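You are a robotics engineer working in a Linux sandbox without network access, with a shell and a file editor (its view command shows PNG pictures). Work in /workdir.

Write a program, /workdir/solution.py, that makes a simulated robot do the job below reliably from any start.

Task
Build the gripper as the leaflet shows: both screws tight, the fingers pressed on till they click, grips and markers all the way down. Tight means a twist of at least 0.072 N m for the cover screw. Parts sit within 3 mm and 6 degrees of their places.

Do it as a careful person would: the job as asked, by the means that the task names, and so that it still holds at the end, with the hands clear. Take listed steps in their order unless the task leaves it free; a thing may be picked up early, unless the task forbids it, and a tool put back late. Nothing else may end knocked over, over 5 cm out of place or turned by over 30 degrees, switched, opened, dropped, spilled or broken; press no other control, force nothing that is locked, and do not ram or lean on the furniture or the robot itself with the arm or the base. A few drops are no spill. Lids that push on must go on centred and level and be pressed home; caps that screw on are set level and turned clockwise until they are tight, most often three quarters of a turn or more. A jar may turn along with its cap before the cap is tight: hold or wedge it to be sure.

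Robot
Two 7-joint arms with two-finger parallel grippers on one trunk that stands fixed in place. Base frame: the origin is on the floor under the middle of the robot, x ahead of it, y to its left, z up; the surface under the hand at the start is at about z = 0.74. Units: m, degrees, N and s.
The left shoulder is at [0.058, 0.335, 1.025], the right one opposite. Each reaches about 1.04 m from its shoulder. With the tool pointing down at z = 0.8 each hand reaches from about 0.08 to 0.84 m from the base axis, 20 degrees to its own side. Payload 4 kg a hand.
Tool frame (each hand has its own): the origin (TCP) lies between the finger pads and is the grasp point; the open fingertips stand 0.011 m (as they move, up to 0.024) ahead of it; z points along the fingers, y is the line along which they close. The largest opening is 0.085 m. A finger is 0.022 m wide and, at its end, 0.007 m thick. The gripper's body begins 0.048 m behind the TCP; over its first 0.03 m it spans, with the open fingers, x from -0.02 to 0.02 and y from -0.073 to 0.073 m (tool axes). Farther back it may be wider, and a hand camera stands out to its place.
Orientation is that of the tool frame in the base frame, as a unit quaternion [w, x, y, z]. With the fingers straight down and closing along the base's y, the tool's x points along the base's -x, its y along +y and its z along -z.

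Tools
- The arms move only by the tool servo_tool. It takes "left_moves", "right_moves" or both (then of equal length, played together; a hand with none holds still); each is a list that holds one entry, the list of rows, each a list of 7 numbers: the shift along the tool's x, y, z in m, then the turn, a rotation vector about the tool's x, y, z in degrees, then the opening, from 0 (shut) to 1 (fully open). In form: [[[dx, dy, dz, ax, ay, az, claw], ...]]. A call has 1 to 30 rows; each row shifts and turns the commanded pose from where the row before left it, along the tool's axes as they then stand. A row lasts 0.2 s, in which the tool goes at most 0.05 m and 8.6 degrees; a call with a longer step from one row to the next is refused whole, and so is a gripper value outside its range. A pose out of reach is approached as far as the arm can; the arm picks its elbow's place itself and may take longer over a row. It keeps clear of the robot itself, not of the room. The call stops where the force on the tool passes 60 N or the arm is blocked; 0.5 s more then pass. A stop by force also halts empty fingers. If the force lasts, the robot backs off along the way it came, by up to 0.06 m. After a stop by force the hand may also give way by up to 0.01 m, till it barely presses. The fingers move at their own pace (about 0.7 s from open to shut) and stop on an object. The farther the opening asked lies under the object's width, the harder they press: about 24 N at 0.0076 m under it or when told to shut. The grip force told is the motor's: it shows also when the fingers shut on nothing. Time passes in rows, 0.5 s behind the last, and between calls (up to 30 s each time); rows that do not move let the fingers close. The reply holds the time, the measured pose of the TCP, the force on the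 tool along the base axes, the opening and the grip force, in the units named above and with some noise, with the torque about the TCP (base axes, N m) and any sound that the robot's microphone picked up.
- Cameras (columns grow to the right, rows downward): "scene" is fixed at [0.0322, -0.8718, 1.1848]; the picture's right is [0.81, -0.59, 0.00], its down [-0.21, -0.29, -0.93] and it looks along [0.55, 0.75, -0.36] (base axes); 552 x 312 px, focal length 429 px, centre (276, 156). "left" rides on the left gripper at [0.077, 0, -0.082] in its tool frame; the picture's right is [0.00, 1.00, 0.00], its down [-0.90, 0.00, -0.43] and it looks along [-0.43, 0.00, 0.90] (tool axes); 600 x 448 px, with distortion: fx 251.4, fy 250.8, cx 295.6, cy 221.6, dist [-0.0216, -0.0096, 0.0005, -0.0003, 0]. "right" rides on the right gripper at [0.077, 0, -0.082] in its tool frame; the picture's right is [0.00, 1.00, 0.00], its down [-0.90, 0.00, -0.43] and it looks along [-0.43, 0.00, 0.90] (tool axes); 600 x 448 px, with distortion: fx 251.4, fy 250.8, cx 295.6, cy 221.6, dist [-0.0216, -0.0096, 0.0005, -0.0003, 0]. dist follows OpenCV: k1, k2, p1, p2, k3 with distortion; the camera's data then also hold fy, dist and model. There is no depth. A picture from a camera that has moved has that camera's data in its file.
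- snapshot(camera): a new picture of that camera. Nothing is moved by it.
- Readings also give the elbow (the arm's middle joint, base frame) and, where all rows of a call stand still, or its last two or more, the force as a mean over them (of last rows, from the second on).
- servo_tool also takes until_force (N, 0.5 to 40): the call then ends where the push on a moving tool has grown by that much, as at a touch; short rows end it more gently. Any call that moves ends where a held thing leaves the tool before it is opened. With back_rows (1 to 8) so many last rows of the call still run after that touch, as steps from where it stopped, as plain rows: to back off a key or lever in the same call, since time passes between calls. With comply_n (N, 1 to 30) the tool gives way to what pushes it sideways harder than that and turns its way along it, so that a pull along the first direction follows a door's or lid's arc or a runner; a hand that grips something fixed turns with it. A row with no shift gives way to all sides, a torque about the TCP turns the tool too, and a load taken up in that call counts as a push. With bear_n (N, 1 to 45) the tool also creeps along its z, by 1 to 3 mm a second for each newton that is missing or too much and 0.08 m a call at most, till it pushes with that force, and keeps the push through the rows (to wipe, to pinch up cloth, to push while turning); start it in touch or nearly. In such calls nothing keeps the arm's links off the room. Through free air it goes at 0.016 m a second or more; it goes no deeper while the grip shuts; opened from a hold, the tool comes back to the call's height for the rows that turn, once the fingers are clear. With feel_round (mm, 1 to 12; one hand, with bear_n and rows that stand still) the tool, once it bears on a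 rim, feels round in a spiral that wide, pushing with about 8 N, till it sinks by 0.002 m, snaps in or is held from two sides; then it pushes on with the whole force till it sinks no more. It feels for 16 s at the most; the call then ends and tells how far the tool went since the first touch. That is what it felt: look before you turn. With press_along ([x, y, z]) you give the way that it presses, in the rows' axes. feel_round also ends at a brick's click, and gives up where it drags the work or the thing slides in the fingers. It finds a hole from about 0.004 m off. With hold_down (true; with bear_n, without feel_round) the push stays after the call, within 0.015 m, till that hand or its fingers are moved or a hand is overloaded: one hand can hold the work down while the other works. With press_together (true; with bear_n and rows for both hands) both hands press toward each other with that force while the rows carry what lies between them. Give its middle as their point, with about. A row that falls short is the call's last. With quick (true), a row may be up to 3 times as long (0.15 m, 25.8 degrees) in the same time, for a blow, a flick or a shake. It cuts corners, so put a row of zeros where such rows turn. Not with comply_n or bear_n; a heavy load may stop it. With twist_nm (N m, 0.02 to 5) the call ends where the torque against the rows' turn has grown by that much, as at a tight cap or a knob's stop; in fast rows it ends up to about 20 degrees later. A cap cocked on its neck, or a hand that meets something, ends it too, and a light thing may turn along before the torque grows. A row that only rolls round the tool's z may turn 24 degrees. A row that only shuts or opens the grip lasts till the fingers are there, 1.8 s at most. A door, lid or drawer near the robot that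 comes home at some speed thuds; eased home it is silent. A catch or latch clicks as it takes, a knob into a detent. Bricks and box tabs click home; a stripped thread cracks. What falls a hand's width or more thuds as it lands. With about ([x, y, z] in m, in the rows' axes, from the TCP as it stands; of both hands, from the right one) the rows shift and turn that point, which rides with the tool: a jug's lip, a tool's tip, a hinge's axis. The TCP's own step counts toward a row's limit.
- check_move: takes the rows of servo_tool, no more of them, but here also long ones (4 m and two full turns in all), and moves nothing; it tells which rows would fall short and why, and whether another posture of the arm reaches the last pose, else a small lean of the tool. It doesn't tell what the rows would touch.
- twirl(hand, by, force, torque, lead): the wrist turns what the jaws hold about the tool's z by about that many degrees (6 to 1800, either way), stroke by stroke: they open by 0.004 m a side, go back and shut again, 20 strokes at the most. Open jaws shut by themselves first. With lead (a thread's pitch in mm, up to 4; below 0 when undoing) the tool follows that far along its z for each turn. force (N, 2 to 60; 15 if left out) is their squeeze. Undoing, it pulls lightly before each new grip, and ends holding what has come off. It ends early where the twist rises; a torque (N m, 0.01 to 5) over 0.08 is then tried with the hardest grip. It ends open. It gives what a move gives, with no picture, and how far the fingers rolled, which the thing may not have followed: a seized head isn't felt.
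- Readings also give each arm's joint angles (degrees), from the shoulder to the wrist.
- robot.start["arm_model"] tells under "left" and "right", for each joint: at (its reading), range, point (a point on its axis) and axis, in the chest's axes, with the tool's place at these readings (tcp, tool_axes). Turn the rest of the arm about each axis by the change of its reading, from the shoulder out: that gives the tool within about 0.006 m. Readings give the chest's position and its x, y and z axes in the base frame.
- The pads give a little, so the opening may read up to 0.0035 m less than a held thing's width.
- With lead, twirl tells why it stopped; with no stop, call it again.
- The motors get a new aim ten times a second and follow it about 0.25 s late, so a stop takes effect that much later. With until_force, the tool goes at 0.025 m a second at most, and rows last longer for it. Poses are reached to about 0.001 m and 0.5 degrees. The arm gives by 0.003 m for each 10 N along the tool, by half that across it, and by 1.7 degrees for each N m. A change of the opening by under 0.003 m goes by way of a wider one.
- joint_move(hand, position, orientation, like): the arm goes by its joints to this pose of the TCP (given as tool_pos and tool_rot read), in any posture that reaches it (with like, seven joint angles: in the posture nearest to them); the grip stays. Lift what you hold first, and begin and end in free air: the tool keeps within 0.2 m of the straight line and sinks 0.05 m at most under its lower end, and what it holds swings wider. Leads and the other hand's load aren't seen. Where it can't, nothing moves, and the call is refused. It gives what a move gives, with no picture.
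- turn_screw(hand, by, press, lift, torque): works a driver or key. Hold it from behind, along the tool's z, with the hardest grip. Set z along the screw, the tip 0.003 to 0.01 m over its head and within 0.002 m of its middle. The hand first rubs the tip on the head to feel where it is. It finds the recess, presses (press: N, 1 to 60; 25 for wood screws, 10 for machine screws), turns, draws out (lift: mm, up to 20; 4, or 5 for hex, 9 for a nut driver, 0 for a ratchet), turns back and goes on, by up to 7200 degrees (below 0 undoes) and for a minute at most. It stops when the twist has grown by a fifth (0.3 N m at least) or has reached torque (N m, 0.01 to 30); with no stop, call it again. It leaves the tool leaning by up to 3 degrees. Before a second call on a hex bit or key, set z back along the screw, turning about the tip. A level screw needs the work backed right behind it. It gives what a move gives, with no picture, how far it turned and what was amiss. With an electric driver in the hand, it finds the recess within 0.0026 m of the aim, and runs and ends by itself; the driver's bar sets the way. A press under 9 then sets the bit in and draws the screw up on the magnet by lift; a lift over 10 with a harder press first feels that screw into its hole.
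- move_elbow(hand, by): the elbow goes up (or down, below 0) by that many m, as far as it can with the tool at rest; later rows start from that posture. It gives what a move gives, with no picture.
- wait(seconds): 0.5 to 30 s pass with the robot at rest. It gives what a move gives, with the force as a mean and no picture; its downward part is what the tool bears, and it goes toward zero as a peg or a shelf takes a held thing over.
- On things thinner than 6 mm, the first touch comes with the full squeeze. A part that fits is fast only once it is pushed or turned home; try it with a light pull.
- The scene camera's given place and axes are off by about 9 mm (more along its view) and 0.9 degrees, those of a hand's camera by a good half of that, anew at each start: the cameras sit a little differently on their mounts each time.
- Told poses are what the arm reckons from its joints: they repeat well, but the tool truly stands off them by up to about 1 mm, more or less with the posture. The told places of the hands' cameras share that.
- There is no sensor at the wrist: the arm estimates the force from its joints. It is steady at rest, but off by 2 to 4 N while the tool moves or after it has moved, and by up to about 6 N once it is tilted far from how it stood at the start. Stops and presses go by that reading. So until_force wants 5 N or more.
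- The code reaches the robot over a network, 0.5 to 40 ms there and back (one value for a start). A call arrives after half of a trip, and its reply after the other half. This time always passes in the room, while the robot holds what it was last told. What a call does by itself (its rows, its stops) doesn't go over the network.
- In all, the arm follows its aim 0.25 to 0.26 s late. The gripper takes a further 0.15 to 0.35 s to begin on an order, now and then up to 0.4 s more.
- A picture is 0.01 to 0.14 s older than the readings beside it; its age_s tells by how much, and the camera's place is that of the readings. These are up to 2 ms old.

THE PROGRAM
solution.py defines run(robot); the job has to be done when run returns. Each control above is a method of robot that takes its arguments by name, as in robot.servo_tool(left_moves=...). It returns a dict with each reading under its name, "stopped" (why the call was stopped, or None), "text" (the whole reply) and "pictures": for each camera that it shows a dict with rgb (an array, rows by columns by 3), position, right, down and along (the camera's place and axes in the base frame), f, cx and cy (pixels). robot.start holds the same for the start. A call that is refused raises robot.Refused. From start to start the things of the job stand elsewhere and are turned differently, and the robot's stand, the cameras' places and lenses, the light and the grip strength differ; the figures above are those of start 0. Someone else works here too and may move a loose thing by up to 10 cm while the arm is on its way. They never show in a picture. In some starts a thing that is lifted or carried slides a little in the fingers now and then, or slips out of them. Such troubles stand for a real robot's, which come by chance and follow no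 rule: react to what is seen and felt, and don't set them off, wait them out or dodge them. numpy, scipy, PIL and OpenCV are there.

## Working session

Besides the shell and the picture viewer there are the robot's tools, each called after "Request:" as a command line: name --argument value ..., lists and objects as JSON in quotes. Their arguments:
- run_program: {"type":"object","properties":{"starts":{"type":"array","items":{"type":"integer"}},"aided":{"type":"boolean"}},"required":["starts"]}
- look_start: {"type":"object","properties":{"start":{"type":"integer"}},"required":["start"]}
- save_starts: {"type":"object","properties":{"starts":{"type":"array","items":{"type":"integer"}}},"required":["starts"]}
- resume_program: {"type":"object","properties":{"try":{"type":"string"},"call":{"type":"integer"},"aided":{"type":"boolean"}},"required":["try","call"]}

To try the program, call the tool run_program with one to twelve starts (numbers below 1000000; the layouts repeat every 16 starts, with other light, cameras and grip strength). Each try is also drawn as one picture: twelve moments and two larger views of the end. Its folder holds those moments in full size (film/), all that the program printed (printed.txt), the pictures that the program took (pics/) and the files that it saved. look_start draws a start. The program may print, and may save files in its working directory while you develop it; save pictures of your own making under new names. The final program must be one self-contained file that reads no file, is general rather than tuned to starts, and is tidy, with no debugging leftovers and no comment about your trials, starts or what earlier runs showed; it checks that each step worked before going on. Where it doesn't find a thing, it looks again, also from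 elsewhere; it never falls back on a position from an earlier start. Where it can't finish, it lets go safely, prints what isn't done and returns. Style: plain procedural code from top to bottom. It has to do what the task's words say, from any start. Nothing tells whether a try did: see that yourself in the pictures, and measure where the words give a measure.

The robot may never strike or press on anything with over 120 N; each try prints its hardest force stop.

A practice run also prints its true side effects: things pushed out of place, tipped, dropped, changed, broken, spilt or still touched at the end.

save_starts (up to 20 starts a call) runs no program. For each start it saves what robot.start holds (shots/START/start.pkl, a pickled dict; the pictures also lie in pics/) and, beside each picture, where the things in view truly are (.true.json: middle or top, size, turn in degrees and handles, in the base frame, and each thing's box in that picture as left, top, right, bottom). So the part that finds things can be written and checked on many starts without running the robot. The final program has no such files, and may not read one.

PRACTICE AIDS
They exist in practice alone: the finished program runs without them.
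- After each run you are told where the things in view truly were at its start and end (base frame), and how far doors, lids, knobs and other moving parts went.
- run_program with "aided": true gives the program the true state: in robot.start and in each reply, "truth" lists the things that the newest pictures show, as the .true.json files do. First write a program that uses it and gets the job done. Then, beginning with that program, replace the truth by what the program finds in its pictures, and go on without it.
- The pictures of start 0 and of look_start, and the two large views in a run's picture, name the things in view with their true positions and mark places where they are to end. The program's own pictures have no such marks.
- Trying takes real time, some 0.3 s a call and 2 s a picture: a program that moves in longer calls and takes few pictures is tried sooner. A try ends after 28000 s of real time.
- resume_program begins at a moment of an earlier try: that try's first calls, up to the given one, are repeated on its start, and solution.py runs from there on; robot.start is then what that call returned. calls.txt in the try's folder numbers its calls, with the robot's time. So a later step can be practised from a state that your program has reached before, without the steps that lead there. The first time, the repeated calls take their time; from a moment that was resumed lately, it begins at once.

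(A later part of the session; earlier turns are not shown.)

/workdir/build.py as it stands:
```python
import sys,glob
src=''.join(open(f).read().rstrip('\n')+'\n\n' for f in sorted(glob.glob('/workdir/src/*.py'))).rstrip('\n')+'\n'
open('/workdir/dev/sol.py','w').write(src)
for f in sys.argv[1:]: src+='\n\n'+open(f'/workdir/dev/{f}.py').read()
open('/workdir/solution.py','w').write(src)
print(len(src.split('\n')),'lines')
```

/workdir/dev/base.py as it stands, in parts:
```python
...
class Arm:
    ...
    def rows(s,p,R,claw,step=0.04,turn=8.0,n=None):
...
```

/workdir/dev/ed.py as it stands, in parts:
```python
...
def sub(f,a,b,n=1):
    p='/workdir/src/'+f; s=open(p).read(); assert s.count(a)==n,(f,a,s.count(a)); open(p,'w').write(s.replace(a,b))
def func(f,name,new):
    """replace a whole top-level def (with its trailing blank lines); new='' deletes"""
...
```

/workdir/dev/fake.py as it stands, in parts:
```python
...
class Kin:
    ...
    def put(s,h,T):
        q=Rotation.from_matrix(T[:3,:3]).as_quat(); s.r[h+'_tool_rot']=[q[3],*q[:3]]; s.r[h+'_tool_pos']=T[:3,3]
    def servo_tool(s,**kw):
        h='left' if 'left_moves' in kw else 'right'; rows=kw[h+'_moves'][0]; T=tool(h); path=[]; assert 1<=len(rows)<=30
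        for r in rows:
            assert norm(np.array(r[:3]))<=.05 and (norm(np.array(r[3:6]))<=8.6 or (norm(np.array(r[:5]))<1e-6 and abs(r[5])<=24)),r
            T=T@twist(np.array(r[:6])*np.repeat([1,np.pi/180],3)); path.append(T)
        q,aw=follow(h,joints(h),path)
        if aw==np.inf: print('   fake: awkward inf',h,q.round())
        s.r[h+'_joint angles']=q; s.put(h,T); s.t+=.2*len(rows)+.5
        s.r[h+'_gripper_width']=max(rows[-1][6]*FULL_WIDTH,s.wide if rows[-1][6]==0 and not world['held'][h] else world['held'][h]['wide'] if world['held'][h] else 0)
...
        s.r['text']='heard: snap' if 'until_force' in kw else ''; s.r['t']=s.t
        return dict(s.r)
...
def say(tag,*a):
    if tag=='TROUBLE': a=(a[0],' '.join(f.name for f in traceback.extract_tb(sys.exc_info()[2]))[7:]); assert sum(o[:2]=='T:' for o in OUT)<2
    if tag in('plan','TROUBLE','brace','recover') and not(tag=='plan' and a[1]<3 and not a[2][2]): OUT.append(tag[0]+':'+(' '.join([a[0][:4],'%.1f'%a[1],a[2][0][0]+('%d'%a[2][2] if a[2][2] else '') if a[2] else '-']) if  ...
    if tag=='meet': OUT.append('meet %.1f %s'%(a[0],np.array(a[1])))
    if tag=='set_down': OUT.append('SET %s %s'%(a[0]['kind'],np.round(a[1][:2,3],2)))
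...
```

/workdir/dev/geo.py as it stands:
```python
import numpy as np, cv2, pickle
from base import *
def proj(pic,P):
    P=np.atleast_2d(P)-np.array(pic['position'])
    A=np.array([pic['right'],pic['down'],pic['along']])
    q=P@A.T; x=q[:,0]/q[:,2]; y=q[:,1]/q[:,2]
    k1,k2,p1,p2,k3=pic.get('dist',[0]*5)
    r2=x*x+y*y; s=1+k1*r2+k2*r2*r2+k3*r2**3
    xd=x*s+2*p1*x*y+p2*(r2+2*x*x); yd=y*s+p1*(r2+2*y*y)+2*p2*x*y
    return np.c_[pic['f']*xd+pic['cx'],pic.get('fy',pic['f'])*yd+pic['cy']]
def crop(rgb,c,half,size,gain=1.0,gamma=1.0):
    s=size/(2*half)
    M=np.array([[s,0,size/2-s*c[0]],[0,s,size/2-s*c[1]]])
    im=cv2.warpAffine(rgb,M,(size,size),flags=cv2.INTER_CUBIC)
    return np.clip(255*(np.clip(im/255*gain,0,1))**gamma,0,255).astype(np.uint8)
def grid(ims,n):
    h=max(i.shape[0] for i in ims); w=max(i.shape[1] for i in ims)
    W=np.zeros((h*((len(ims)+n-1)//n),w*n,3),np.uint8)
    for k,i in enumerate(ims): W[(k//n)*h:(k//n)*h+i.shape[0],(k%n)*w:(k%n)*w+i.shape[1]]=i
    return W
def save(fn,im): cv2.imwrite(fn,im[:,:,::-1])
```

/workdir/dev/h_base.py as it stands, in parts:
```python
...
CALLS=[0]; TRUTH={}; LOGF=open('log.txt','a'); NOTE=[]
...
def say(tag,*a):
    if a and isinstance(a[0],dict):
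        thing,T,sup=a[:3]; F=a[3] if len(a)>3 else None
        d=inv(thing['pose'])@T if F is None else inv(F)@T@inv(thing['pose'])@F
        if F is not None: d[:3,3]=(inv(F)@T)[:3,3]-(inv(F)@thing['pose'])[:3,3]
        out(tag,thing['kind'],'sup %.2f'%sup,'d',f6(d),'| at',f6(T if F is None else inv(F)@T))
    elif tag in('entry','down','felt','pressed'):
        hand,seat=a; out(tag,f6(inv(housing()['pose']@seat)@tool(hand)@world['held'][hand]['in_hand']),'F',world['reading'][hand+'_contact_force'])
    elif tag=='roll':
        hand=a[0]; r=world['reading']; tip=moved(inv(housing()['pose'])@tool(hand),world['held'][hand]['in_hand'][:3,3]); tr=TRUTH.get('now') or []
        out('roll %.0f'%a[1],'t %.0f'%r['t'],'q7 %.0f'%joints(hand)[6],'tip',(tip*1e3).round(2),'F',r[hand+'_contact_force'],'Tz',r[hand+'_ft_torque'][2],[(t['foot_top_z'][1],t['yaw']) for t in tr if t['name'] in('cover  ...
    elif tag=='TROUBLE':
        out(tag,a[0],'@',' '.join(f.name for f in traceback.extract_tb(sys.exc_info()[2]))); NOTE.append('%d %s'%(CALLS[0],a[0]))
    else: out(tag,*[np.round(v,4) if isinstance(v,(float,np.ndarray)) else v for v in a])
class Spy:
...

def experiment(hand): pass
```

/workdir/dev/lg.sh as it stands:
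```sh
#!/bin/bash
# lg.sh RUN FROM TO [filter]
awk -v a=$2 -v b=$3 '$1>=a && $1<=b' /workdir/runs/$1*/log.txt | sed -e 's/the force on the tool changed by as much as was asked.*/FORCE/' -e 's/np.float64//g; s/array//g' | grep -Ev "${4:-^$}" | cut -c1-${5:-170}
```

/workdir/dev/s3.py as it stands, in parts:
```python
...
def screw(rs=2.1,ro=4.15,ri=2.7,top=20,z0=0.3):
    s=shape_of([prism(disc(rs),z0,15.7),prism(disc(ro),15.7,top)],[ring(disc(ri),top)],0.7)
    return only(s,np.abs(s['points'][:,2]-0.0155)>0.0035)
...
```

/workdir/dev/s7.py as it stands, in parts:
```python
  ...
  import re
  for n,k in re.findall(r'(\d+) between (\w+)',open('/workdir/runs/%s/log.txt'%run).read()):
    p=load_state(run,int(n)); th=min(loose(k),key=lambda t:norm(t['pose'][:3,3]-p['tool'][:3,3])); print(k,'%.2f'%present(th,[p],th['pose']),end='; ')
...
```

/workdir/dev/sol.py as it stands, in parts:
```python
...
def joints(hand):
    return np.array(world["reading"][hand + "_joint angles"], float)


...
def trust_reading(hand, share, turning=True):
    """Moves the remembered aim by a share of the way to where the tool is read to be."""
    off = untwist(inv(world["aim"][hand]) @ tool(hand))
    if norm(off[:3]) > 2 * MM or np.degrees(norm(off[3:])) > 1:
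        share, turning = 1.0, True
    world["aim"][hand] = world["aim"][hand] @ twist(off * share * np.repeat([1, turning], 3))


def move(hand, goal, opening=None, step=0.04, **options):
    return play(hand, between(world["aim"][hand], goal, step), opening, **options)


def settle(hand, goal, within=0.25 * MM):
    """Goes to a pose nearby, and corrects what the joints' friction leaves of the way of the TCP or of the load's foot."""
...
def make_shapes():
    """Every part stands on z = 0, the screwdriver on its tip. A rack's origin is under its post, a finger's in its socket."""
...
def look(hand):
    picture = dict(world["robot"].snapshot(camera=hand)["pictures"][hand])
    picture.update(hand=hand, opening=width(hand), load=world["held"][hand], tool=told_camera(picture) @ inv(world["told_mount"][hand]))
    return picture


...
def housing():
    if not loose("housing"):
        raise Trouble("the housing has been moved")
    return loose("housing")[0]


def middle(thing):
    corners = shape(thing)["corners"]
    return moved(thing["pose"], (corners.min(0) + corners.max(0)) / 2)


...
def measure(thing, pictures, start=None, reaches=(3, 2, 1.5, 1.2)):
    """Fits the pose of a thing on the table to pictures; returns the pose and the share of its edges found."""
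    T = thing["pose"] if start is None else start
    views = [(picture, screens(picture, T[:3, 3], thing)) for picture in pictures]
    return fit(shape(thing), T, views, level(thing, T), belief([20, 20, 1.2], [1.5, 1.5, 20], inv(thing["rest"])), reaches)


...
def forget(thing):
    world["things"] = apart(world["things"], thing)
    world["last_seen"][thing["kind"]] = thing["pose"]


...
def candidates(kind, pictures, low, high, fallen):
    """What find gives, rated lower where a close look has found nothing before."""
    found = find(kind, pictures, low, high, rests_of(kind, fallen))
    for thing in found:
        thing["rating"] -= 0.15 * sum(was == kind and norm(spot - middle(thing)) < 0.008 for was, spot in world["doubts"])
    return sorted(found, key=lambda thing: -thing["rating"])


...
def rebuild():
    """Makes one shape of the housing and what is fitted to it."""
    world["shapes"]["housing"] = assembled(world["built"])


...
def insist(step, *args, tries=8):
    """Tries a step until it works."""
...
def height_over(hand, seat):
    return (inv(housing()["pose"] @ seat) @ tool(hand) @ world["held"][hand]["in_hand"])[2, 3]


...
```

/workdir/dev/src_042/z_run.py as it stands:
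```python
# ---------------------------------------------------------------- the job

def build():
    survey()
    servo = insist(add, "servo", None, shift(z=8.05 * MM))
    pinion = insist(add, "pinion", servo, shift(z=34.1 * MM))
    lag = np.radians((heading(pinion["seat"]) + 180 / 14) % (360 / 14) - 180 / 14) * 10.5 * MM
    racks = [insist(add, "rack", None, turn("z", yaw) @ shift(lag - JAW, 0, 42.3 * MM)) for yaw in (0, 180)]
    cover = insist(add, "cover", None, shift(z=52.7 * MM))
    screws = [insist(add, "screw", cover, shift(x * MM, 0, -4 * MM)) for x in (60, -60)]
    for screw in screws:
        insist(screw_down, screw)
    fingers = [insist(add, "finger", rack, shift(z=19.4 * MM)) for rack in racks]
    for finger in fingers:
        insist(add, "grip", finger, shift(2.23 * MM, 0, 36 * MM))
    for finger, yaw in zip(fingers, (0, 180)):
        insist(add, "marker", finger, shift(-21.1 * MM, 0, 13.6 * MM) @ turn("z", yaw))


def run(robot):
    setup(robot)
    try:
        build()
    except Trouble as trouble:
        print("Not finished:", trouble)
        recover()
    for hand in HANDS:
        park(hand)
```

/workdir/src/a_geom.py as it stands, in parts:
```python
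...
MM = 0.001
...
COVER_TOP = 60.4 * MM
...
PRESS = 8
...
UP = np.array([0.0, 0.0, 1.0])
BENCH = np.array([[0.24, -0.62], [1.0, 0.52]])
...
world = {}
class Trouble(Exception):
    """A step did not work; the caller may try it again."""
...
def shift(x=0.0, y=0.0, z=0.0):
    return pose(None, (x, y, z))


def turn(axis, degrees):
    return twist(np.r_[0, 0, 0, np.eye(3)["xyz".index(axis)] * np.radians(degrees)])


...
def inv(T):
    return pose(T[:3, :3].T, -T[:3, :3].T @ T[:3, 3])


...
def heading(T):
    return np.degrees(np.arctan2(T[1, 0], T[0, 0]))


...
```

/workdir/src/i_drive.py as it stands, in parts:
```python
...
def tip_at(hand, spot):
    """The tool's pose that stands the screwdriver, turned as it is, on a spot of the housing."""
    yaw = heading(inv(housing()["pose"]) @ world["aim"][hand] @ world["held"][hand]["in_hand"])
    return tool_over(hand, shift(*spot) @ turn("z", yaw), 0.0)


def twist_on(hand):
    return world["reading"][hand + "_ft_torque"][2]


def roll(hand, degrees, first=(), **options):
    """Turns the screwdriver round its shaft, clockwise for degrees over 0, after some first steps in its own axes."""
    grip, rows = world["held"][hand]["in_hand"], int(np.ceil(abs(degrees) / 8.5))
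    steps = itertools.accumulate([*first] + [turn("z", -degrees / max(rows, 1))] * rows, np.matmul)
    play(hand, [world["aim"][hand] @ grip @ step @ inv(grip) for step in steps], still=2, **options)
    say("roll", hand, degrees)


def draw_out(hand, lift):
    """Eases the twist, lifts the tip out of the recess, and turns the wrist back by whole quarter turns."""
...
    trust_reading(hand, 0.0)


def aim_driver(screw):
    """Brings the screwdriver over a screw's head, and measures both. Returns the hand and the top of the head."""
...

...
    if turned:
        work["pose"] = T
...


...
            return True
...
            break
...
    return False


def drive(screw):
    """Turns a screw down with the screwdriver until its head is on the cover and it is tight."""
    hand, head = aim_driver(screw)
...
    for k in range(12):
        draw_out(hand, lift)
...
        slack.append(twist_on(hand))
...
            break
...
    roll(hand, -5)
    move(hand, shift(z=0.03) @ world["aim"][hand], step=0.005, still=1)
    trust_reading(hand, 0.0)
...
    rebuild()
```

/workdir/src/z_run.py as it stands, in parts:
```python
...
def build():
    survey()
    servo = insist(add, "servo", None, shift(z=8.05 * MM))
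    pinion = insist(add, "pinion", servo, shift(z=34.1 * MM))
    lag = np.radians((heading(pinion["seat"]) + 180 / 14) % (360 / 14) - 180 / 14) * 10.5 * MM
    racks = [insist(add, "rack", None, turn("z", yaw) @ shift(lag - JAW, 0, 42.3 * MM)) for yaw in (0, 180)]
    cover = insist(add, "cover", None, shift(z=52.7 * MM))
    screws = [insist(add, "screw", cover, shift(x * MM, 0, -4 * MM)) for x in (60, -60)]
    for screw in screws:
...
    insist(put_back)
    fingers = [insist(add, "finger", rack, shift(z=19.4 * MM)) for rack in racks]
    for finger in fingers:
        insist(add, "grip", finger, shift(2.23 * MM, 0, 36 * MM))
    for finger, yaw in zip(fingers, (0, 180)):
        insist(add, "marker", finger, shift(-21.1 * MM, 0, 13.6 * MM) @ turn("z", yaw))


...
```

Request:
resume_program --try "042_start6" --call 417 --aided true

```text
start 6: the program ran to its end; ended at 1042 s after 181 calls; force stops 0; side effects: gr driver is still touched; picture: runs/047_start6/film.png
truly, at the start (base frame, m): gripper housing middle [0.586, -0.069, 0.766], turned -175.0 degrees; servo middle [0.617, 0.064, 0.762], turned -55.0 degrees; pinion middle [0.717, -0.276, 0.745], turned 20.0 degrees; jaw rack middle [0.565, -0.181, 0.757], turned 2.0 degrees; jaw rack middle [0.425, -0.255, 0.756], turned -169.0 degrees; slotted cover middle [0.363, 0.082, 0.742], turned -151.0 degrees; finger grip middle [0.364, -0.015, 0.75], turned -33.0 degrees; finger marker middle [0.526, -0.239, 0.749], turned -144.0 degrees; finger grip middle [0.511, -0.138, 0.752], turned -25.0 degrees; finger marker middle [0.671, -0.181, 0.749], turned 44.0 degrees; cover screw middle [0.602, -0.367, 0.75], turned -3.0 degrees; gripper finger middle [0.427, -0.102, 0.765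], turned 157.0 degrees; gripper finger middle [0.722, -0.149, 0.767], turned -14.0 degrees; cross screwdriver middle [0.668, -0.429, 0.755], turned -167.0 degrees
truly, at the end (base frame, m): gripper housing middle [0.507, -0.004, 0.766], turned -92.0 degrees; servo middle [0.508, -0.005, 0.77], turned -92.0 degrees; jaw rack middle [0.502, 0.002, 0.799], turned -93.0 degrees; jaw rack middle [0.513, -0.013, 0.799], turned 87.0 degrees; slotted cover middle [0.507, -0.005, 0.797], turned -92.0 degrees; finger grip middle [0.364, -0.015, 0.75], turned -33.0 degrees; finger marker middle [0.526, -0.239, 0.749], turned -144.0 degrees; finger grip middle [0.511, -0.138, 0.752], turned -25.0 degrees; finger marker middle [0.671, -0.181, 0.749], turned 44.0 degrees; cover screw middle [0.51, 0.056, 0.795], turned -76.0 degrees; cover screw middle [0.505, -0.064, 0.795], turned 55.0 degrees; gripper finger middle [0.427, -0.102, 0.765], turned 157.0 degrees; gripper finger middle [0.722, -0.149, 0.767], turned -14.0 degrees; cross screwdriver middle [0.501, -0.063, 0.907], turned 114.0 degrees; rover battery middle [0.509, -0.63, 0.753], turned -90.0 degrees; rover deck middle [0.649, -0.605, 0.748], turned -90.0 degrees
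stopped ['489 the screwdriver does not turn the screw', '598 the screwdriver does not turn the screw']
```

```bash
cd /workdir; dev/lg.sh 047 436 900 'xxxx' 150 | head -170
```

```text
436 width 0.0296 0.031 41.1
441 hold screwdriver sup 0.53 d -0.38 2.97 -0.85 -1.06 -0.30 0.01 | at -1.38 2.97 182.92 126.95 -126.92 1.60
441 confirm housing sup 0.70 d 0.97 -3.54 -0.68 -0.13 -0.47 0.01 | at 512.18 -1.79 739.02 0.35 -0.53 90.83
441 work housing sup 0.70 d -0.36 0.07 -0.19 0.11 0.55 0.08 | at 512.11 -2.15 738.82 -0.01 -0.02 90.91
443    > stopped in row 9 (left hand): FORCE
443 down -1.01 -0.36 1.53 -0.06 0.27 0.22 F [-0.2, 1.3, -0.1]
444 tip screwdriver sup 0.59 d -2.08 -0.05 -0.04 -0.12 -0.73 0.02 | at -3.47 2.95 184.41 127.26 -127.20 2.54
446 roll 0 t 649 q7 -21 tip [61.07 16.99 73.32] F [0.0, -0.1, -1.0] Tz -0.08 [(0.793, -89.0), (0.809, -2.0), (0.809, 20.0)]
447 confirm housing sup 0.70 d -0.38 0.32 0.46 -0.10 0.12 0.01 | at 511.80 -2.53 739.28 -0.18 -0.00 90.92
447 work housing sup 0.70 d 0.06 0.03 0.04 0.09 -0.11 -0.02 | at 511.76 -2.48 739.32 -0.02 -0.02 90.90
448 roll 180 t 656 q7 144 tip [60.12 15.83 73.03] F [-0.7, 0.3, -1.4] Tz 0.02 [(0.793, -89.0), (0.809, -2.0), (0.809, 20.0)]
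449 confirm housing sup 0.62 d 0.36 1.42 0.67 -0.56 -0.96 0.17 | at 510.34 -2.14 739.99 0.30 -1.21 91.07
449 work housing sup 0.59 d -0.53 0.15 -0.53 0.54 0.93 -0.16 | at 510.20 -2.66 739.45 -0.01 -0.05 90.92
449 error [-0.7952 -0.1074  0.    ]
452 roll -266 t 668 q7 -100 tip [60.68  0.1  72.46] F [0.5, -0.4, -1.4] Tz -0.04 [(0.793, -89.0), (0.809, 20.0)]
455 roll 270 t 678 q7 142 tip [59.51  1.35 67.26] F [-1.0, 0.5, 7.7] Tz -0.03 [(0.793, -89.0), (0.809, 20.0)]
457 roll -266 t 686 q7 -103 tip [60.27  0.92 68.56] F [-0.3, 0.8, -1.8] Tz 0.0 [(0.793, -89.0), (0.809, 20.0)]
460 roll 270 t 696 q7 139 tip [59.3   0.92 66.86] F [-0.9, 0.5, 7.2] Tz 0.01 [(0.793, -89.0), (0.809, 20.0)]
462 roll -266 t 705 q7 -106 tip [60.98 -0.42 68.86] F [-0.1, 0.2, -0.2] Tz 0.02 [(0.793, -89.0), (0.809, 20.0)]
465 roll 270 t 715 q7 136 tip [60.63 -1.28 63.36] F [-0.1, 1.2, 6.7] Tz -0.01 [(0.793, -89.0), (0.809, 20.0)]
467 roll -266 t 723 q7 -108 tip [60.05  0.81 69.46] F [0.0, 0.2, -0.4] Tz -0.05 [(0.793, -89.0), (0.809, 20.0)]
471 roll 270 t 734 q7 134 tip [59.35  0.09 65.86] F [-0.6, 0.3, 8.3] Tz -0.01 [(0.793, -89.0), (0.809, 19.0)]
473 roll -266 t 742 q7 -110 tip [60.36 -0.32 69.66] F [0.8, 0.8, -1.1] Tz -0.07 [(0.793, -89.0), (0.809, 19.0)]
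476 roll 270 t 752 q7 132 tip [61.19 -1.   62.16] F [-0.6, 1.3, 7.1] Tz -0.13 [(0.793, -89.0), (0.809, 19.0)]
478 roll -266 t 761 q7 -112 tip [59.97  0.41 70.06] F [0.1, -0.2, -1.6] Tz 0.02 [(0.793, -89.0), (0.809, 19.0)]
480 roll 25 t 764 q7 -90 tip [59.79  0.32 65.46] F [-1.1, 0.9, 7.0] Tz -0.06 [(0.793, -89.0), (0.809, 19.0)]
481 roll 25 t 766 q7 -68 tip [59.82  0.15 65.36] F [-1.6, 0.5, 7.1] Tz 0.01 [(0.793, -89.0), (0.809, 19.0)]
482 roll 25 t 768 q7 -46 tip [59.63 -0.2  65.46] F [-0.8, 1.4, 6.7] Tz -0.08 [(0.793, -89.0), (0.809, 19.0)]
483 roll 25 t 769 q7 -23 tip [59.65 -0.36 65.36] F [-0.7, 0.7, 6.9] Tz -0.03 [(0.793, -89.0), (0.809, 19.0)]
484 roll 25 t 771 q7 -1 tip [58.86 -0.75 65.26] F [-0.7, 0.4, 7.0] Tz -0.03 [(0.793, -89.0), (0.809, 19.0)]
485 roll 25 t 772 q7 22 tip [58.58 -0.48 65.16] F [-1.2, 0.6, 6.7] Tz -0.03 [(0.793, -89.0), (0.809, 19.0)]
486 roll 25 t 774 q7 45 tip [58.59 -0.37 65.26] F [-1.5, 0.8, 7.5] Tz -0.03 [(0.793, -89.0), (0.809, 19.0)]
487 roll 25 t 775 q7 68 tip [58.36 -0.3  64.96] F [-0.5, 0.6, 7.1] Tz 0.03 [(0.793, -89.0), (0.809, 19.0)]
488 roll 25 t 777 q7 91 tip [58.57  0.21 64.66] F [-1.9, 0.8, 7.8] Tz -0.05 [(0.793, -89.0), (0.809, 19.0)]
489 roll 25 t 778 q7 113 tip [58.54  0.44 64.47] F [-0.1, -0.4, 7.6] Tz -0.07 [(0.793, -89.0), (0.809, 19.0)]
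489 TROUBLE the screwdriver does not turn the screw @ insist drive
493 hold screwdriver sup 0.47 d 2.01 -1.78 -0.06 0.61 0.76 0.05 | at -2.26 1.26 184.33 127.25 -127.08 1.02
493 confirm housing sup 0.65 d -0.38 0.24 0.37 -0.37 -0.71 -0.08 | at 510.76 -2.94 739.82 0.27 -0.89 90.83
493 work housing sup 0.62 d -0.21 0.10 -0.51 0.38 0.68 -0.16 | at 510.67 -3.14 739.31 0.03 -0.06 90.67
495    > stopped in row 11 (left hand): FORCE
495 down -0.73 -0.81 -0.80 -0.04 0.15 0.10 F [-1.1, 0.1, 0.7]
496 tip screwdriver sup 0.47 d 0.96 0.10 0.00 -0.08 0.27 0.00 | at -1.29 1.35 183.53 127.08 -126.91 0.81
498 roll 0 t 791 q7 103 tip [59.88 15.02 73.01] F [0.1, -0.6, -0.6] Tz -0.17 [(0.793, -89.0), (0.806, -49.0), (0.809, 19.0)]
499 confirm housing sup 0.64 d 0.34 -0.06 0.09 -0.21 -0.82 0.13 | at 510.72 -2.80 739.40 0.52 -0.87 90.80
499 work housing sup 0.63 d -0.25 0.08 -0.20 0.21 0.83 -0.17 | at 510.64 -3.05 739.19 0.02 -0.06 90.64
500 roll -180 t 798 q7 -59 tip [59.33 14.67 73.62] F [0.6, 0.4, -1.6] Tz -0.02 [(0.793, -89.0), (0.806, -49.0), (0.809, 19.0)]
501 confirm housing sup 0.70 d 0.13 -1.77 -0.68 -0.17 0.27 -0.03 | at 512.42 -2.90 738.51 -0.33 0.02 90.61
501 work housing sup 0.70 d 0.13 0.03 0.05 0.16 -0.17 -0.00 | at 512.39 -2.77 738.56 -0.06 0.01 90.61
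501 error [ 0.8807  0.1983 -0.    ]
503 roll -86 t 805 q7 -139 tip [59.35 -1.3  71.98] F [-0.5, -1.0, -0.8] Tz 0.08 [(0.793, -89.0), (0.806, -49.0), (0.809, 19.0)]
508 roll 270 t 816 q7 103 tip [59.37  1.05 63.16] F [-2.1, 1.0, 8.5] Tz -0.06 [(0.793, -89.0), (0.805, 41.0), (0.809, 19.0)]
510 roll -266 t 825 q7 -139 tip [ 5.937e+01 -1.000e-02  7.038e+01] F [-0.7, -0.6, -1.3] Tz -0.01 [(0.793, -89.0), (0.805, 45.0), (0.809, 19.0)]
514 roll 270 t 836 q7 102 tip [59.68  1.47 62.26] F [0.5, 0.4, 7.4] Tz 0.08 [(0.793, -89.0), (0.805, 135.0), (0.809, 19.0)]
516 roll -266 t 845 q7 -140 tip [59.3   0.79 70.06] F [0.3, -0.8, -2.1] Tz 0.09 [(0.793, -89.0), (0.805, 138.0), (0.809, 19.0)]
518 roll 25 t 848 q7 -118 tip [60.65  0.12 62.46] F [-0.5, 0.2, 6.5] Tz -0.06 [(0.793, -89.0), (0.805, 110.0), (0.809, 19.0)]
519 roll 25 t 849 q7 -95 tip [ 5.967e+01 -1.000e-02  6.237e+01] F [-1.3, 0.3, 6.3] Tz 0.09 [(0.793, -89.0), (0.805, 85.0), (0.809, 19.0)]
520 roll 25 t 851 q7 -73 tip [59.68  0.28 62.37] F [-1.7, 0.5, 7.6] Tz -0.17 [(0.793, -89.0), (0.805, 60.0), (0.809, 19.0)]
521 roll 25 t 852 q7 -50 tip [59.6  -0.11 62.47] F [-1.1, 0.1, 7.2] Tz -0.03 [(0.793, -89.0), (0.805, 35.0), (0.809, 19.0)]
522 roll 25 t 854 q7 -28 tip [59.01  0.28 62.46] F [-0.4, 0.2, 7.3] Tz -0.07 [(0.793, -89.0), (0.805, 10.0), (0.809, 19.0)]
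523 roll 25 t 856 q7 -6 tip [58.96  0.57 62.26] F [-0.8, 0.6, 8.1] Tz 0.03 [(0.793, -89.0), (0.805, -13.0), (0.809, 19.0)]
524 roll 25 t 857 q7 16 tip [58.89  0.82 62.36] F [-0.6, 0.4, 6.5] Tz 0.24 [(0.793, -89.0), (0.805, -38.0), (0.809, 19.0)]
525 roll 25 t 859 q7 38 tip [58.91  1.17 62.15] F [-0.2, -0.7, 6.9] Tz 0.3 [(0.793, -89.0), (0.805, -63.0), (0.809, 19.0)]
526 roll 14 t 860 q7 51 tip [58.66  0.78 62.15] F [-1.8, -0.4, 8.2] Tz 0.38 [(0.793, -92.0), (0.805, -76.0), (0.809, 16.0)]
526 tight 0.0017 0.31
527 roll -5 t 861 q7 47 tip [58.14  0.08 62.15] F [-1.2, 0.7, 8.2] Tz -0.18 [(0.793, -93.0), (0.805, -76.0), (0.809, 16.0)]
528 ========= drive  t 863.3 cpu 16 MB 260
530 hold screwdriver sup 0.43 d 2.03 0.59 -1.33 -0.22 0.45 0.01 | at -0.12 1.66 182.20 126.77 -126.56 0.56
530 confirm housing sup 0.71 d -2.07 2.42 0.74 -0.37 0.26 -3.25 | at 509.11 -5.06 739.30 -0.56 -0.07 87.37
530 work housing sup 0.65 d 0.03 0.22 0.26 0.41 -0.27 -0.22 | at 508.89 -5.02 739.56 -0.02 0.02 87.15
532    > stopped in row 9 (left hand): FORCE
532 down 1.64 -0.91 1.13 -0.06 -0.34 -0.00 F [-0.2, 0.4, 1.0]
533 tip screwdriver sup 0.48 d -0.14 -0.25 -0.00 0.00 -0.13 0.00 | at -0.25 1.43 183.32 126.83 -126.63 0.70
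535 roll 0 t 873 q7 41 tip [-59.32  16.49  73.29] F [-0.3, 0.4, -2.6] Tz 0.03 [(0.793, -93.0), (0.809, 16.0)]
536 confirm housing sup 0.65 d 0.50 -0.12 -0.20 -0.02 0.15 -0.13 | at 509.03 -4.52 739.36 -0.16 0.12 87.03
536 work housing sup 0.65 d 0.09 0.04 0.07 0.02 -0.15 0.02 | at 509.00 -4.44 739.43 -0.02 0.02 87.04
537 roll -180 t 880 q7 -122 tip [-58.34  15.81  73.72] F [-0.5, -1.2, -1.0] Tz -0.06 [(0.793, -93.0), (0.809, 16.0)]
538 confirm housing sup 0.65 d 2.05 -0.61 0.92 -0.88 -0.41 0.16 | at 509.72 -2.42 740.35 -0.42 -0.98 87.20
538 work housing sup 0.64 d 0.18 0.81 -0.54 0.88 0.34 0.01 | at 508.93 -2.20 739.79 0.03 -0.03 87.22
538 error [0.0544 1.0749 0.    ]
540 roll 4 t 885 q7 -122 tip [-57.85  -0.39  72.43] F [-0.9, 0.7, -0.8] Tz -0.13 [(0.793, -93.0), (0.805, -76.0), (0.809, 16.0)]
544 roll 270 t 896 q7 126 tip [-59.63   1.59  65.12] F [-2.4, 1.8, 5.7] Tz 0.02 [(0.793, -92.0), (0.805, -76.0), (0.809, 101.0)]
546 roll -266 t 904 q7 -121 tip [-61.83   0.84  70.84] F [0.2, 0.3, -0.7] Tz -0.1 [(0.793, -92.0), (0.805, -76.0), (0.809, 105.0)]
549 roll 270 t 914 q7 126 tip [-60.12   1.39  64.42] F [-2.5, 0.5, 8.0] Tz -0.06 [(0.793, -92.0), (0.805, -76.0), (0.808, -169.0)]
551 roll -266 t 923 q7 -121 tip [-59.24  -0.16  70.23] F [0.2, 0.3, -1.6] Tz -0.09 [(0.793, -92.0), (0.805, -76.0), (0.808, -166.0)]
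554 roll 270 t 933 q7 126 tip [-60.07   0.98  63.93] F [-0.5, 1.4, 6.6] Tz -0.17 [(0.793, -92.0), (0.805, -76.0), (0.807, -79.0)]
556 roll -266 t 941 q7 -120 tip [-61.4    0.16  70.35] F [0.4, 0.5, -0.9] Tz -0.09 [(0.793, -92.0), (0.805, -76.0), (0.808, -76.0)]
559 roll 270 t 951 q7 126 tip [-60.2    0.77  63.33] F [-1.2, 0.6, 6.9] Tz -0.17 [(0.793, -92.0), (0.805, -76.0), (0.807, 10.0)]
561 roll -266 t 959 q7 -120 tip [-6.025e+01 -6.000e-02  6.943e+01] F [0.4, -0.2, -0.9] Tz -0.06 [(0.793, -92.0), (0.805, -76.0), (0.807, 14.0)]
565 roll 270 t 970 q7 126 tip [-59.84   0.77  62.93] F [0.0, -0.1, 6.8] Tz -0.14 [(0.793, -92.0), (0.805, -76.0), (0.806, 101.0)]
567 roll -266 t 979 q7 -120 tip [-61.12   0.69  69.34] F [-1.2, 0.6, -1.4] Tz -0.04 [(0.793, -92.0), (0.805, -76.0), (0.806, 104.0)]
571 roll 270 t 990 q7 126 tip [-59.94   0.4   62.23] F [-1.7, 1.7, 8.9] Tz -0.02 [(0.793, -92.0), (0.805, -76.0), (0.806, -170.0)]
573 roll -266 t 998 q7 -120 tip [-59.98  -0.57  69.63] F [-0.7, 0.5, -0.5] Tz -0.14 [(0.793, -92.0), (0.805, -76.0), (0.806, -166.0)]
576 roll 25 t 1002 q7 -98 tip [-60.62  -1.3   62.53] F [0.0, 0.9, 6.1] Tz -0.07 [(0.793, -92.0), (0.805, -76.0), (0.806, 166.0)]
577 roll 25 t 1004 q7 -75 tip [-61.01  -1.42  62.32] F [0.4, 0.4, 6.5] Tz -0.01 [(0.793, -92.0), (0.805, -76.0), (0.806, 141.0)]
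578 roll 25 t 1005 q7 -52 tip [-61.29  -1.    62.43] F [-1.5, -0.6, 6.7] Tz -0.08 [(0.793, -92.0), (0.805, -76.0), (0.806, 115.0)]
579 roll 25 t 1007 q7 -29 tip [-61.9   -0.9   62.32] F [-0.4, 1.1, 7.2] Tz -0.15 [(0.793, -92.0), (0.805, -76.0), (0.805, 91.0)]
580 roll 25 t 1008 q7 -7 tip [-61.77  -0.18  62.14] F [-0.1, -1.0, 6.8] Tz -0.08 [(0.793, -92.0), (0.805, -76.0), (0.805, 66.0)]
581 roll 25 t 1010 q7 16 tip [-61.42   0.18  62.33] F [-1.0, 0.0, 8.3] Tz -0.1 [(0.793, -92.0), (0.805, -76.0), (0.805, 40.0)]
582 roll 25 t 1012 q7 39 tip [-61.2    0.82  62.03] F [-1.4, 1.1, 6.5] Tz -0.05 [(0.793, -92.0), (0.805, -76.0), (0.805, 16.0)]
583 roll 25 t 1013 q7 62 tip [-61.14   0.85  61.73] F [-0.7, 0.3, 6.5] Tz -0.02 [(0.793, -92.0), (0.805, -76.0), (0.805, -9.0)]
584 roll 25 t 1015 q7 85 tip [-60.38   0.48  61.64] F [-1.7, 0.1, 6.9] Tz -0.02 [(0.793, -92.0), (0.805, -76.0), (0.805, -35.0)]
585 roll 25 t 1016 q7 108 tip [-60.45   0.27  61.63] F [-0.6, 0.3, 6.1] Tz -0.08 [(0.793, -92.0), (0.805, -76.0), (0.805, -60.0)]
587 roll -266 t 1025 q7 -138 tip [-59.9    0.43  69.33] F [-0.3, 0.1, -1.1] Tz -0.01 [(0.793, -92.0), (0.805, -76.0), (0.805, -56.0)]
589 roll 25 t 1028 q7 -116 tip [-58.95   0.92  64.83] F [-1.9, 1.6, 7.7] Tz -0.15 [(0.793, -92.0), (0.805, -76.0), (0.805, -81.0)]
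590 roll 25 t 1030 q7 -93 tip [-59.     0.31  64.73] F [-0.6, 0.9, 6.6] Tz -0.13 [(0.793, -92.0), (0.805, -76.0), (0.805, -106.0)]
591 roll 25 t 1031 q7 -70 tip [-58.85  -0.6   64.83] F [-0.5, 0.8, 7.7] Tz -0.03 [(0.793, -92.0), (0.805, -76.0), (0.805, -131.0)]
592 roll 25 t 1033 q7 -48 tip [-59.62  -1.31  64.84] F [-0.4, 2.5, 8.1] Tz -0.03 [(0.793, -92.0), (0.805, -76.0), (0.805, -155.0)]
593 roll 25 t 1034 q7 -25 tip [-60.25  -2.02  64.43] F [-0.8, 1.6, 6.6] Tz -0.05 [(0.793, -92.0), (0.805, -76.0), (0.805, 179.0)]
594 roll 25 t 1036 q7 -3 tip [-60.75  -2.29  64.64] F [-0.2, 0.1, 7.4] Tz -0.17 [(0.793, -92.0), (0.805, -76.0), (0.805, 155.0)]
595 roll 25 t 1037 q7 20 tip [-61.66  -2.28  64.34] F [-0.8, 0.5, 7.3] Tz -0.12 [(0.793, -92.0), (0.805, -76.0), (0.805, 130.0)]
596 roll 25 t 1039 q7 43 tip [-62.55  -1.49  64.24] F [-1.2, 0.3, 7.2] Tz -0.08 [(0.793, -92.0), (0.805, -76.0), (0.805, 105.0)]
597 roll 25 t 1041 q7 66 tip [-62.6   -0.87  64.35] F [-1.1, 0.4, 6.1] Tz -0.08 [(0.793, -92.0), (0.805, -76.0), (0.805, 80.0)]
598 roll 25 t 1042 q7 89 tip [-6.243e+01  2.000e-02  6.415e+01] F [-1.7, -0.2, 6.6] Tz -0.18 [(0.793, -92.0), (0.805, -76.0), (0.805, 55.0)]
598 TROUBLE the screwdriver does not turn the screw @ insist drive
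```

```bash
cd /workdir/dev
python - <<'E'
from ed import *
func('i_drive.py','draw_out','''def draw_out(hand, lift):
    """Eases the twist, lifts the tip out of the recess, and turns the wrist back by whole quarter turns."""
    roll(hand, -90 * round((joints(hand)[6] + 120) / 82), [turn("z", 3), shift(z=lift), np.eye(4)])
    trust_reading(hand, 0.0)
''')
func('i_drive.py','stroke','''def turned_along(hand, head):
    """Tells whether the housing has begun to turn with the screw whose head is given."""
    work, picture = housing(), look(hand)
    starts = [work["pose"] @ shift(*head) @ turn("z", -degrees) @ shift(*-head) for degrees in range(0, 25, 4)]
    T, support = max((measure(work, [picture], start) for start in starts), key=lambda result: result[1])
    say("along", work, T, support)
    turned = support > 0.38 and heading(inv(T) @ work["pose"]) > 2.5
    if turned:
        work["pose"] = T
    return turned


def stroke(hand, head, far, slack):
    """Presses the tip in and turns it through the wrist's range, in short steps near the seat. Tells whether the screw is tight."""
    end = joints(hand)[6] + 220
    roll(hand, 270 if far else 25, [np.eye(4)] * 5, bear_n=PRESS, twist_nm=2 * FIRM)
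    for _ in range(18):
        torque = twist_on(hand) - slack
        if torque > FIRM and (turned_along(hand, head) or torque > TIGHT):
            return True
        if joints(hand)[6] > (165 if torque > FIRM else end):
            break
        roll(hand, 14 if torque > FIRM else 25, bear_n=PRESS)
    return False
''')
func('i_drive.py','drive','''def drive(screw):
    """Turns a screw down with the screwdriver until its head is on the cover and it is tight."""
    hand, head = aim_driver(screw)
    slack, lift, aside = [], 0.0, 0.0
    for k in range(12):
        draw_out(hand, lift)
        settle(hand, tip_at(hand, head + [aside * np.cos(2.5 * k), aside * np.sin(2.5 * k), 0.002]), 0.7 * MM)
        slack.append(twist_on(hand))
        screw["strokes"] = screw.get("strokes", 0) + 1
        tight = stroke(hand, head, screw["strokes"] <= 6, np.median(slack))
        height = height_over(hand, shift(z=COVER_TOP))
        if tight or height < -0.3 * MM:
            break
        lift, aside = head[2] - COVER_TOP - height + 0.002 + PRESS * 0.0005, MM * (screw["strokes"] > 8 and height > 3 * MM)
    say("tight", tight, height, twist_on(hand) - np.median(slack))
    roll(hand, -5)
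    move(hand, shift(z=0.03) @ world["aim"][hand], step=0.005, still=1)
    trust_reading(hand, 0.0)
    if not tight or height > 3 * MM:
        raise Trouble("the screwdriver does not get the screw home")
    screw.update(seat=shift(*head[:2], COVER_TOP - 15.7 * MM), tight=True)
    rebuild()
''')
sub('a_geom.py','TIGHT = 0.2  # a twist that stands clear of the noise in the torque readings','FIRM, TIGHT = 0.14, 0.33  # twists on a screw that may be, and that surely are, more than the noise in the readings')
sub('z_run.py','insist(drive, screw, tries=5)','insist(drive, screw, tries=4)')
s=open('fake.py').read()
s=s.replace("        s.r['text']='heard: snap'","""        if 'bear_n' in kw:
            s.spin=getattr(s,'spin',0)+sum(r[5] for r in rows); s.r[h+'_ft_torque']=[0,0,.4*(s.spin>2200)]
            s.put(h,shift(z=.0015-height_over(h,shift(z=COVER_TOP)))@T if 0 else shift(z=.0015-(inv(housing()['pose']@shift(z=COVER_TOP))@T@world['held'][h]['in_hand'])[2,3])@T)
            if s.spin>2200: s.spin=0; OUT.append('q%s'%q.round()[[2,3,6]])
        else: s.r[h+'_ft_torque']=[0,0,0]
        s.r['text']='heard: snap'""")
open('fake.py','w').write(s)
E
cd .. && python build.py h_base && cd dev && timeout 500 python fake.py 0 5 2>&1 | cut -c1-700
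```

```text
1986 lines
0 13s sim 830 SET housing [ 0.33 -0.03]|p:rack inf -|tilt44|SET rack [0.34 0.16]|meet 0.9 [0.9 inf 0.9 4.8 1.1 inf 0.9 inf]|q[-18.  98. -21.]|q[-28.  79.  -6.]|meet 0.8 [0.8 1.3 0.8 1.1]|SET screwdriver [ 0.53 -0.45]
5 15s sim 887 SET housing [0.39 0.02]|p:pini inf -|tilt15|SET pinion [ 0.34 -0.13]|p:rack inf -|tilt16|SET rack [ 0.35 -0.16]|meet 1.4 [1.4 5.6 1.4 5.4 1.7 inf 1.4 inf]|q[-9. 97. -7.]|q[-21.  80.   6.]|meet 0.7 [0.8 0.7 0.8 0.7]|SET screwdriver [ 0.61 -0.41]|p:fing inf -|tilt14|SET finger [ 0.36 -0.12]
```

```bash
cd /workdir/dev && cat dbg.py | head -60; python - <<'E'
s=open('h_base.py').read()
s=s.replace("""NOTE.append('%d %s'%(CALLS[0],a[0]))""","""NOTE.append('%d %s'%(CALLS[0],a[0]))
        if len(NOTE)>7 or world['reading']['t']>1900 or sum('to be seen' in n for n in NOTE)>1: raise RuntimeError('given up')""")
s=s.replace("\ndef experiment(hand): pass\n","")
open('h_base.py','w').write(s)
E
cat > t_refind.py <<'E'
from dbg import *
run='/workdir/runs/045_start6/'
world.update(pickle.load(open(run+sorted(f for f in os.listdir(run) if f.startswith('ck_'))[-1],'rb')))
world['shapes']=make_shapes(); world['shapes']['shell']=world['shapes']['housing']; rebuild()
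sol.say=lambda *a:print(*a)
forget(housing())
fs=[f for f in sorted(glob.glob(run+'p/*.pkl')) if 539<=int(f[-8:-4])<=612]; print([f[-8:-4] for f in fs])
pics=[pickle.load(open(f,'rb')) for f in fs]
for sel,lo,hi in ((pics[:4],np.array([.36,-.15]),np.array([.66,.15])),(pics[4:16],*BENCH)):
    t0=time.time(); print([(round(t['rating'],2),middle(t).round(3),round(heading(t['pose']))) for t in candidates('housing',sel,lo,hi,True)[:3]],time.time()-t0,flush=True)
E
cd .. && python build.py h_base && cd dev && (timeout 400 python t_refind.py > /tmp/refind.txt 2>&1 &)
```

```text
import sys,pickle,time,json,glob; sys.path.insert(0,'/workdir/dev')
from sol import *
import sol
from geo import crop,grid,save
np.set_printoptions(precision=2,suppress=True,linewidth=170)
NAMES={'gripper housing':'housing','servo':'servo','pinion':'pinion','jaw rack':'rack','slotted cover':'cover','finger grip':'grip','finger marker':'marker','cover screw':'screw','gripper finger':'finger'}
OFFS={'rack':(-28.0,5.85),'finger':(10.7,0)}
def true_pose(t):
    k=NAMES[t['name']]; o=OFFS.get(k,(0,0))
    return shift(t['centre'][0],t['centre'][1],t['foot_top_z'][0])@turn('z',t['yaw'])@shift(o[0]*MM,o[1]*MM)
class Fake:
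    def __init__(s,st): s.start=st
def survey_data(s):
    d=pickle.load(open(glob.glob(f'/workdir/runs/0[01][90]_start{s}/survey.pkl')[0],'rb')); setup(Fake(d['start'])); T={}
    for p in d['pics']:
        p.update(opening=FULL_WIDTH,load=None,tool=told_camera(p)@inv(world['told_mount'][p['hand']]))
        for t in p['truth'] or []: T[(t['name'],tuple(t['centre']))]=t
    for t in d['start']['truth']: T[(t['name'],tuple(t['centre']))]=t
    return d['pics'],list(T.values())
def draw(pic,items,half=None,size=400,gamma=.7,c=None,r=.9):
    uvs=[project(pic,moved(T,sh['points'][edges_in_view(pic,sh,T,scr)])) for sh,T,scr in items]; al=np.concatenate(uvs)
    if c is None: c=(al.min(0)+al.max(0))/2 if len(al) else np.array([300.,224])
    if half is None: half=max(20,(al.max(0)-al.min(0)).max()*.6) if len(al) else 200
    im=crop(pic['rgb'],c,half,size,gamma=gamma); s=size/(2*half)
    for uv,col in zip(uvs,[(255,0,0),(0,255,255),(255,255,0),(255,0,255)]*9):
        for u in (uv-c)*s+size/2: cv2.circle(im,(int(round(u[0]*16)),int(round(u[1]*16))),int(r*16),col,-1,cv2.LINE_AA,4)
    return np.ascontiguousarray(im[::-1,::-1])
def show6(T): return np.r_[T[:3,3]*1e3,Rotation.from_matrix(T[:3,:3]).as_rotvec(degrees=True)]
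1985 lines
```

Request:
run_program --starts '[23,24]'

```text
start 23: the program ran to its end; ended at 607 s after 378 calls; force stops 0; side effects: none; picture: runs/048_start23/film.png
truly, at the start (base frame, m): gripper housing middle [0.679, -0.226, 0.766], turned 13.0 degrees; servo middle [0.691, 0.133, 0.762], turned -127.0 degrees; pinion middle [0.732, -0.402, 0.745], turned -179.0 degrees; jaw rack middle [0.437, -0.027, 0.756], turned 114.0 degrees; jaw rack middle [0.445, -0.299, 0.756], turned 84.0 degrees; slotted cover middle [0.599, -0.068, 0.744], turned -100.0 degrees; finger grip middle [0.52, 0.037, 0.752], turned 122.0 degrees; finger marker middle [0.47, -0.133, 0.749], turned 6.0 degrees; finger grip middle [0.699, -0.09, 0.752], turned -94.0 degrees; finger marker middle [0.557, -0.23, 0.749], turned 167.0 degrees; cover screw middle [0.69, -0.384, 0.75], turned 142.0 degrees; cover screw middle [0.469, -0.453, 0.75], turned -54.0 degrees; gripper finger middle [0.704, 0.038, 0.767], turned 53.0 degrees; gripper finger middle [0.771, 0.068, 0.767], turned 69.0 degrees
truly, at the end (base frame, m): gripper housing middle [0.341, -0.05, 0.764], turned 90.0 degrees; servo middle [0.341, -0.051, 0.768], turned -90.0 degrees; pinion middle [0.675, -0.44, 0.745], turned -165.0 degrees; jaw rack middle [0.437, -0.027, 0.756], turned 114.0 degrees; jaw rack middle [0.445, -0.299, 0.756], turned 84.0 degrees; slotted cover middle [0.599, -0.068, 0.744], turned -100.0 degrees; finger grip middle [0.52, 0.037, 0.752], turned 122.0 degrees; finger marker middle [0.47, -0.133, 0.749], turned 6.0 degrees; finger marker middle [0.557, -0.23, 0.749], turned 167.0 degrees; cover screw middle [0.69, -0.384, 0.75], turned 142.0 degrees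; cover screw middle [0.469, -0.453, 0.75], turned -54.0 degrees; gripper finger middle [0.771, 0.068, 0.767], turned 69.0 degrees; cross screwdriver middle [0.608, -0.507, 0.755], turned 175.0 degrees; rover battery middle [0.509, -0.68, 0.753], turned -90.0 degrees; rover deck middle [0.649, -0.655, 0.748], turned -90.0 degrees
", servo, shift(z=34.1 * MM))
  File "solution.py", line 1975, in insist
    RESULTS.append(_insist(step,*args,**kw)); return RESULTS[-1]
                   ~~~~~~~^^^^^^^^^^^^^^^^^
  File "solution.py", line 1476, in insist
    say("TROUBLE", str(trouble))
    ~~~^^^^^^^^^^^^^^^^^^^^^^^^^
  File "solution.py", line 1950, in say
    if len(NOTE)>7 or world['reading']['t']>1900 or sum('to be seen' in n for n in NOTE)>1: raise RuntimeError('given up')
                                                                                            ^^^^^^^^^^^^^^^^^^^^^^^^^^^^^^
RuntimeError: given up

built 1 calls 378 t 607 troubles 8 ['81 the servo does not sit right', '119 the pinion has been moved', '130 the fingers cannot get at the pinion']

start 24: the program ran to its end; ended at 1604 s after 921 calls; force stops 0; side effects: none; picture: runs/048_start24/film.png
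truly, at the start (base frame, m): gripper housing middle [0.729, -0.086, 0.766], turned 0.0 degrees; servo middle [0.703, -0.191, 0.762], turned 56.0 degrees; pinion middle [0.641, 0.021, 0.745], turned -144.0 degrees; jaw rack middle [0.737, 0.266, 0.756], turned -104.0 degrees; jaw rack middle [0.554, -0.07, 0.757], turned 161.0 degrees; slotted cover middle [0.649, 0.101, 0.744], turned 12.0 degrees; finger grip middle [0.796, 0.185, 0.752], turned 60.0 degrees; finger marker middle [0.452, -0.269, 0.747], turned -57.0 degrees; finger grip middle [0.608, 0.308, 0.75], turned -82.0 degrees; finger marker middle [0.538, -0.14, 0.749], turned -12.0 degrees; cover screw middle [0.541, -0.246, 0.75], turned -18.0 degrees; gripper finger middle [0.539, 0.012, 0.767], turned 3.0 degrees; gripper finger middle [0.384, 0.069, 0.765], turned 129.0 degrees; cross screwdriver middle [0.67, -0.405, 0.755], turned 163.0 degrees; leaflet middle [0.928, -0.095, 0.873], turned -90.0 degrees
truly, at the end (base frame, m): gripper housing middle [0.371, -0.093, 0.764], turned 90.0 degrees; pinion middle [0.37, -0.094, 0.785], turned -119.0 degrees; jaw rack middle [0.365, -0.09, 0.797], turned -90.0 degrees; jaw rack middle [0.376, -0.097, 0.797], turned 87.0 degrees; slotted cover middle [0.483, 0.41, 0.747], turned -163.0 degrees; finger grip middle [0.796, 0.185, 0.752], turned 60.0 degrees; finger marker middle [0.452, -0.269, 0.747], turned -57.0 degrees; finger grip middle [0.608, 0.308, 0.75], turned -82.0 degrees; finger marker middle [0.538, -0.14, 0.749], turned -12.0 degrees; gripper finger middle [0.539, 0.012, 0.767], turned 3.0 degrees; gripper finger middle [0.384, 0.069, 0.765], turned 129.0 degrees; rover battery middle [0.559, -0.58, 0.753], turned -90.0 degrees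; cross screwdriver middle [0.669, -0.406, 0.755], turned 163.0 degrees; gear motor middle [0.559, -0.691, 0.751], turned 90.0 degrees; rover deck middle [0.699, -0.555, 0.748], turned -90.0 degrees
Stopped: no housing is to be seen
Not done: fit a finger, fit a finger, fit a grip, fit a grip, fit a marker, fit a marker, tighten a screw, tighten a screw
built 7 calls 921 t 1604 troubles 4 ['138 the rack slipped out of the fingers', '761 the screwdriver does not get the screw home', '789 the screwdriver does not get the screw home']
```

```bash
cd /workdir; cat /tmp/refind.txt; grep -H "TROUBLE\|=========\|END t\|tight\|heard.*\(thud\|crack\)" runs/048_*/log.txt | sed 's/runs\///; s/\/log.txt//; s/=========//' | cut -c1-150
```

```text
Traceback (most recent call last):
  File "/workdir/dev/t_refind.py", line 3, in <module>
    world.update(pickle.load(open(run+sorted(f for f in os.listdir(run) if f.startswith('ck_'))[-1],'rb')))
                                                        ^^
NameError: name 'os' is not defined. Did you forget to import 'os'?
048_start23:28  add servo t 41.9 cpu 82 MB 292
048_start23:81 TROUBLE the servo does not sit right @ insist add check_fit
048_start23:113  add pinion t 184.2 cpu 87 MB 292
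048_start23:119 TROUBLE the pinion has been moved @ insist add fetch pick grasp
048_start23:130 TROUBLE the fingers cannot get at the pinion @ insist add fetch shift_aside
048_start23:140 TROUBLE the fingers cannot get at the pinion @ insist add fetch shift_aside
048_start23:150 TROUBLE the fingers cannot get at the pinion @ insist add fetch shift_aside
048_start23:269 TROUBLE no pinion is to be seen @ insist add fetch search
048_start23:316 TROUBLE the fingers cannot get at the pinion @ insist add fetch shift_aside
048_start23:378 TROUBLE the fingers cannot get at the pinion @ insist add fetch shift_aside
048_start23:    say("TROUBLE", str(trouble))
048_start23:378 END t 606.6 cpu 172
048_start24:27  add servo t 31.0 cpu 75 MB 293
048_start24:74  add pinion t 126.9 cpu 78 MB 293
048_start24:99  add rack t 157.6 cpu 81 MB 293
048_start24:128  add rack t 190.8 cpu 83 MB 293
048_start24:138 TROUBLE the rack slipped out of the fingers @ insist add take_aim travel play
048_start24:190  add cover t 296.7 cpu 103 MB 293
048_start24:217  add screw t 336.5 cpu 106 MB 293
048_start24:509  add screw t 670.0 cpu 117 MB 293
048_start24:581  drive  t 763.3 cpu 122 MB 293
048_start24:759 tight False 0.0046 -0.035
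048_start24:761 TROUBLE the screwdriver does not get the screw home @ insist drive
048_start24:787 tight False -0.0058 0.03
048_start24:789 TROUBLE the screwdriver does not get the screw home @ insist drive
048_start24:792 TROUBLE the housing is not where it was @ insist drive aim_driver check_work confirm
048_start24:795    > heard: thud
048_start24:920  stand_clear  t 1602.1 cpu 360 MB 425
048_start24:921 END t 1604.5 cpu 360
```

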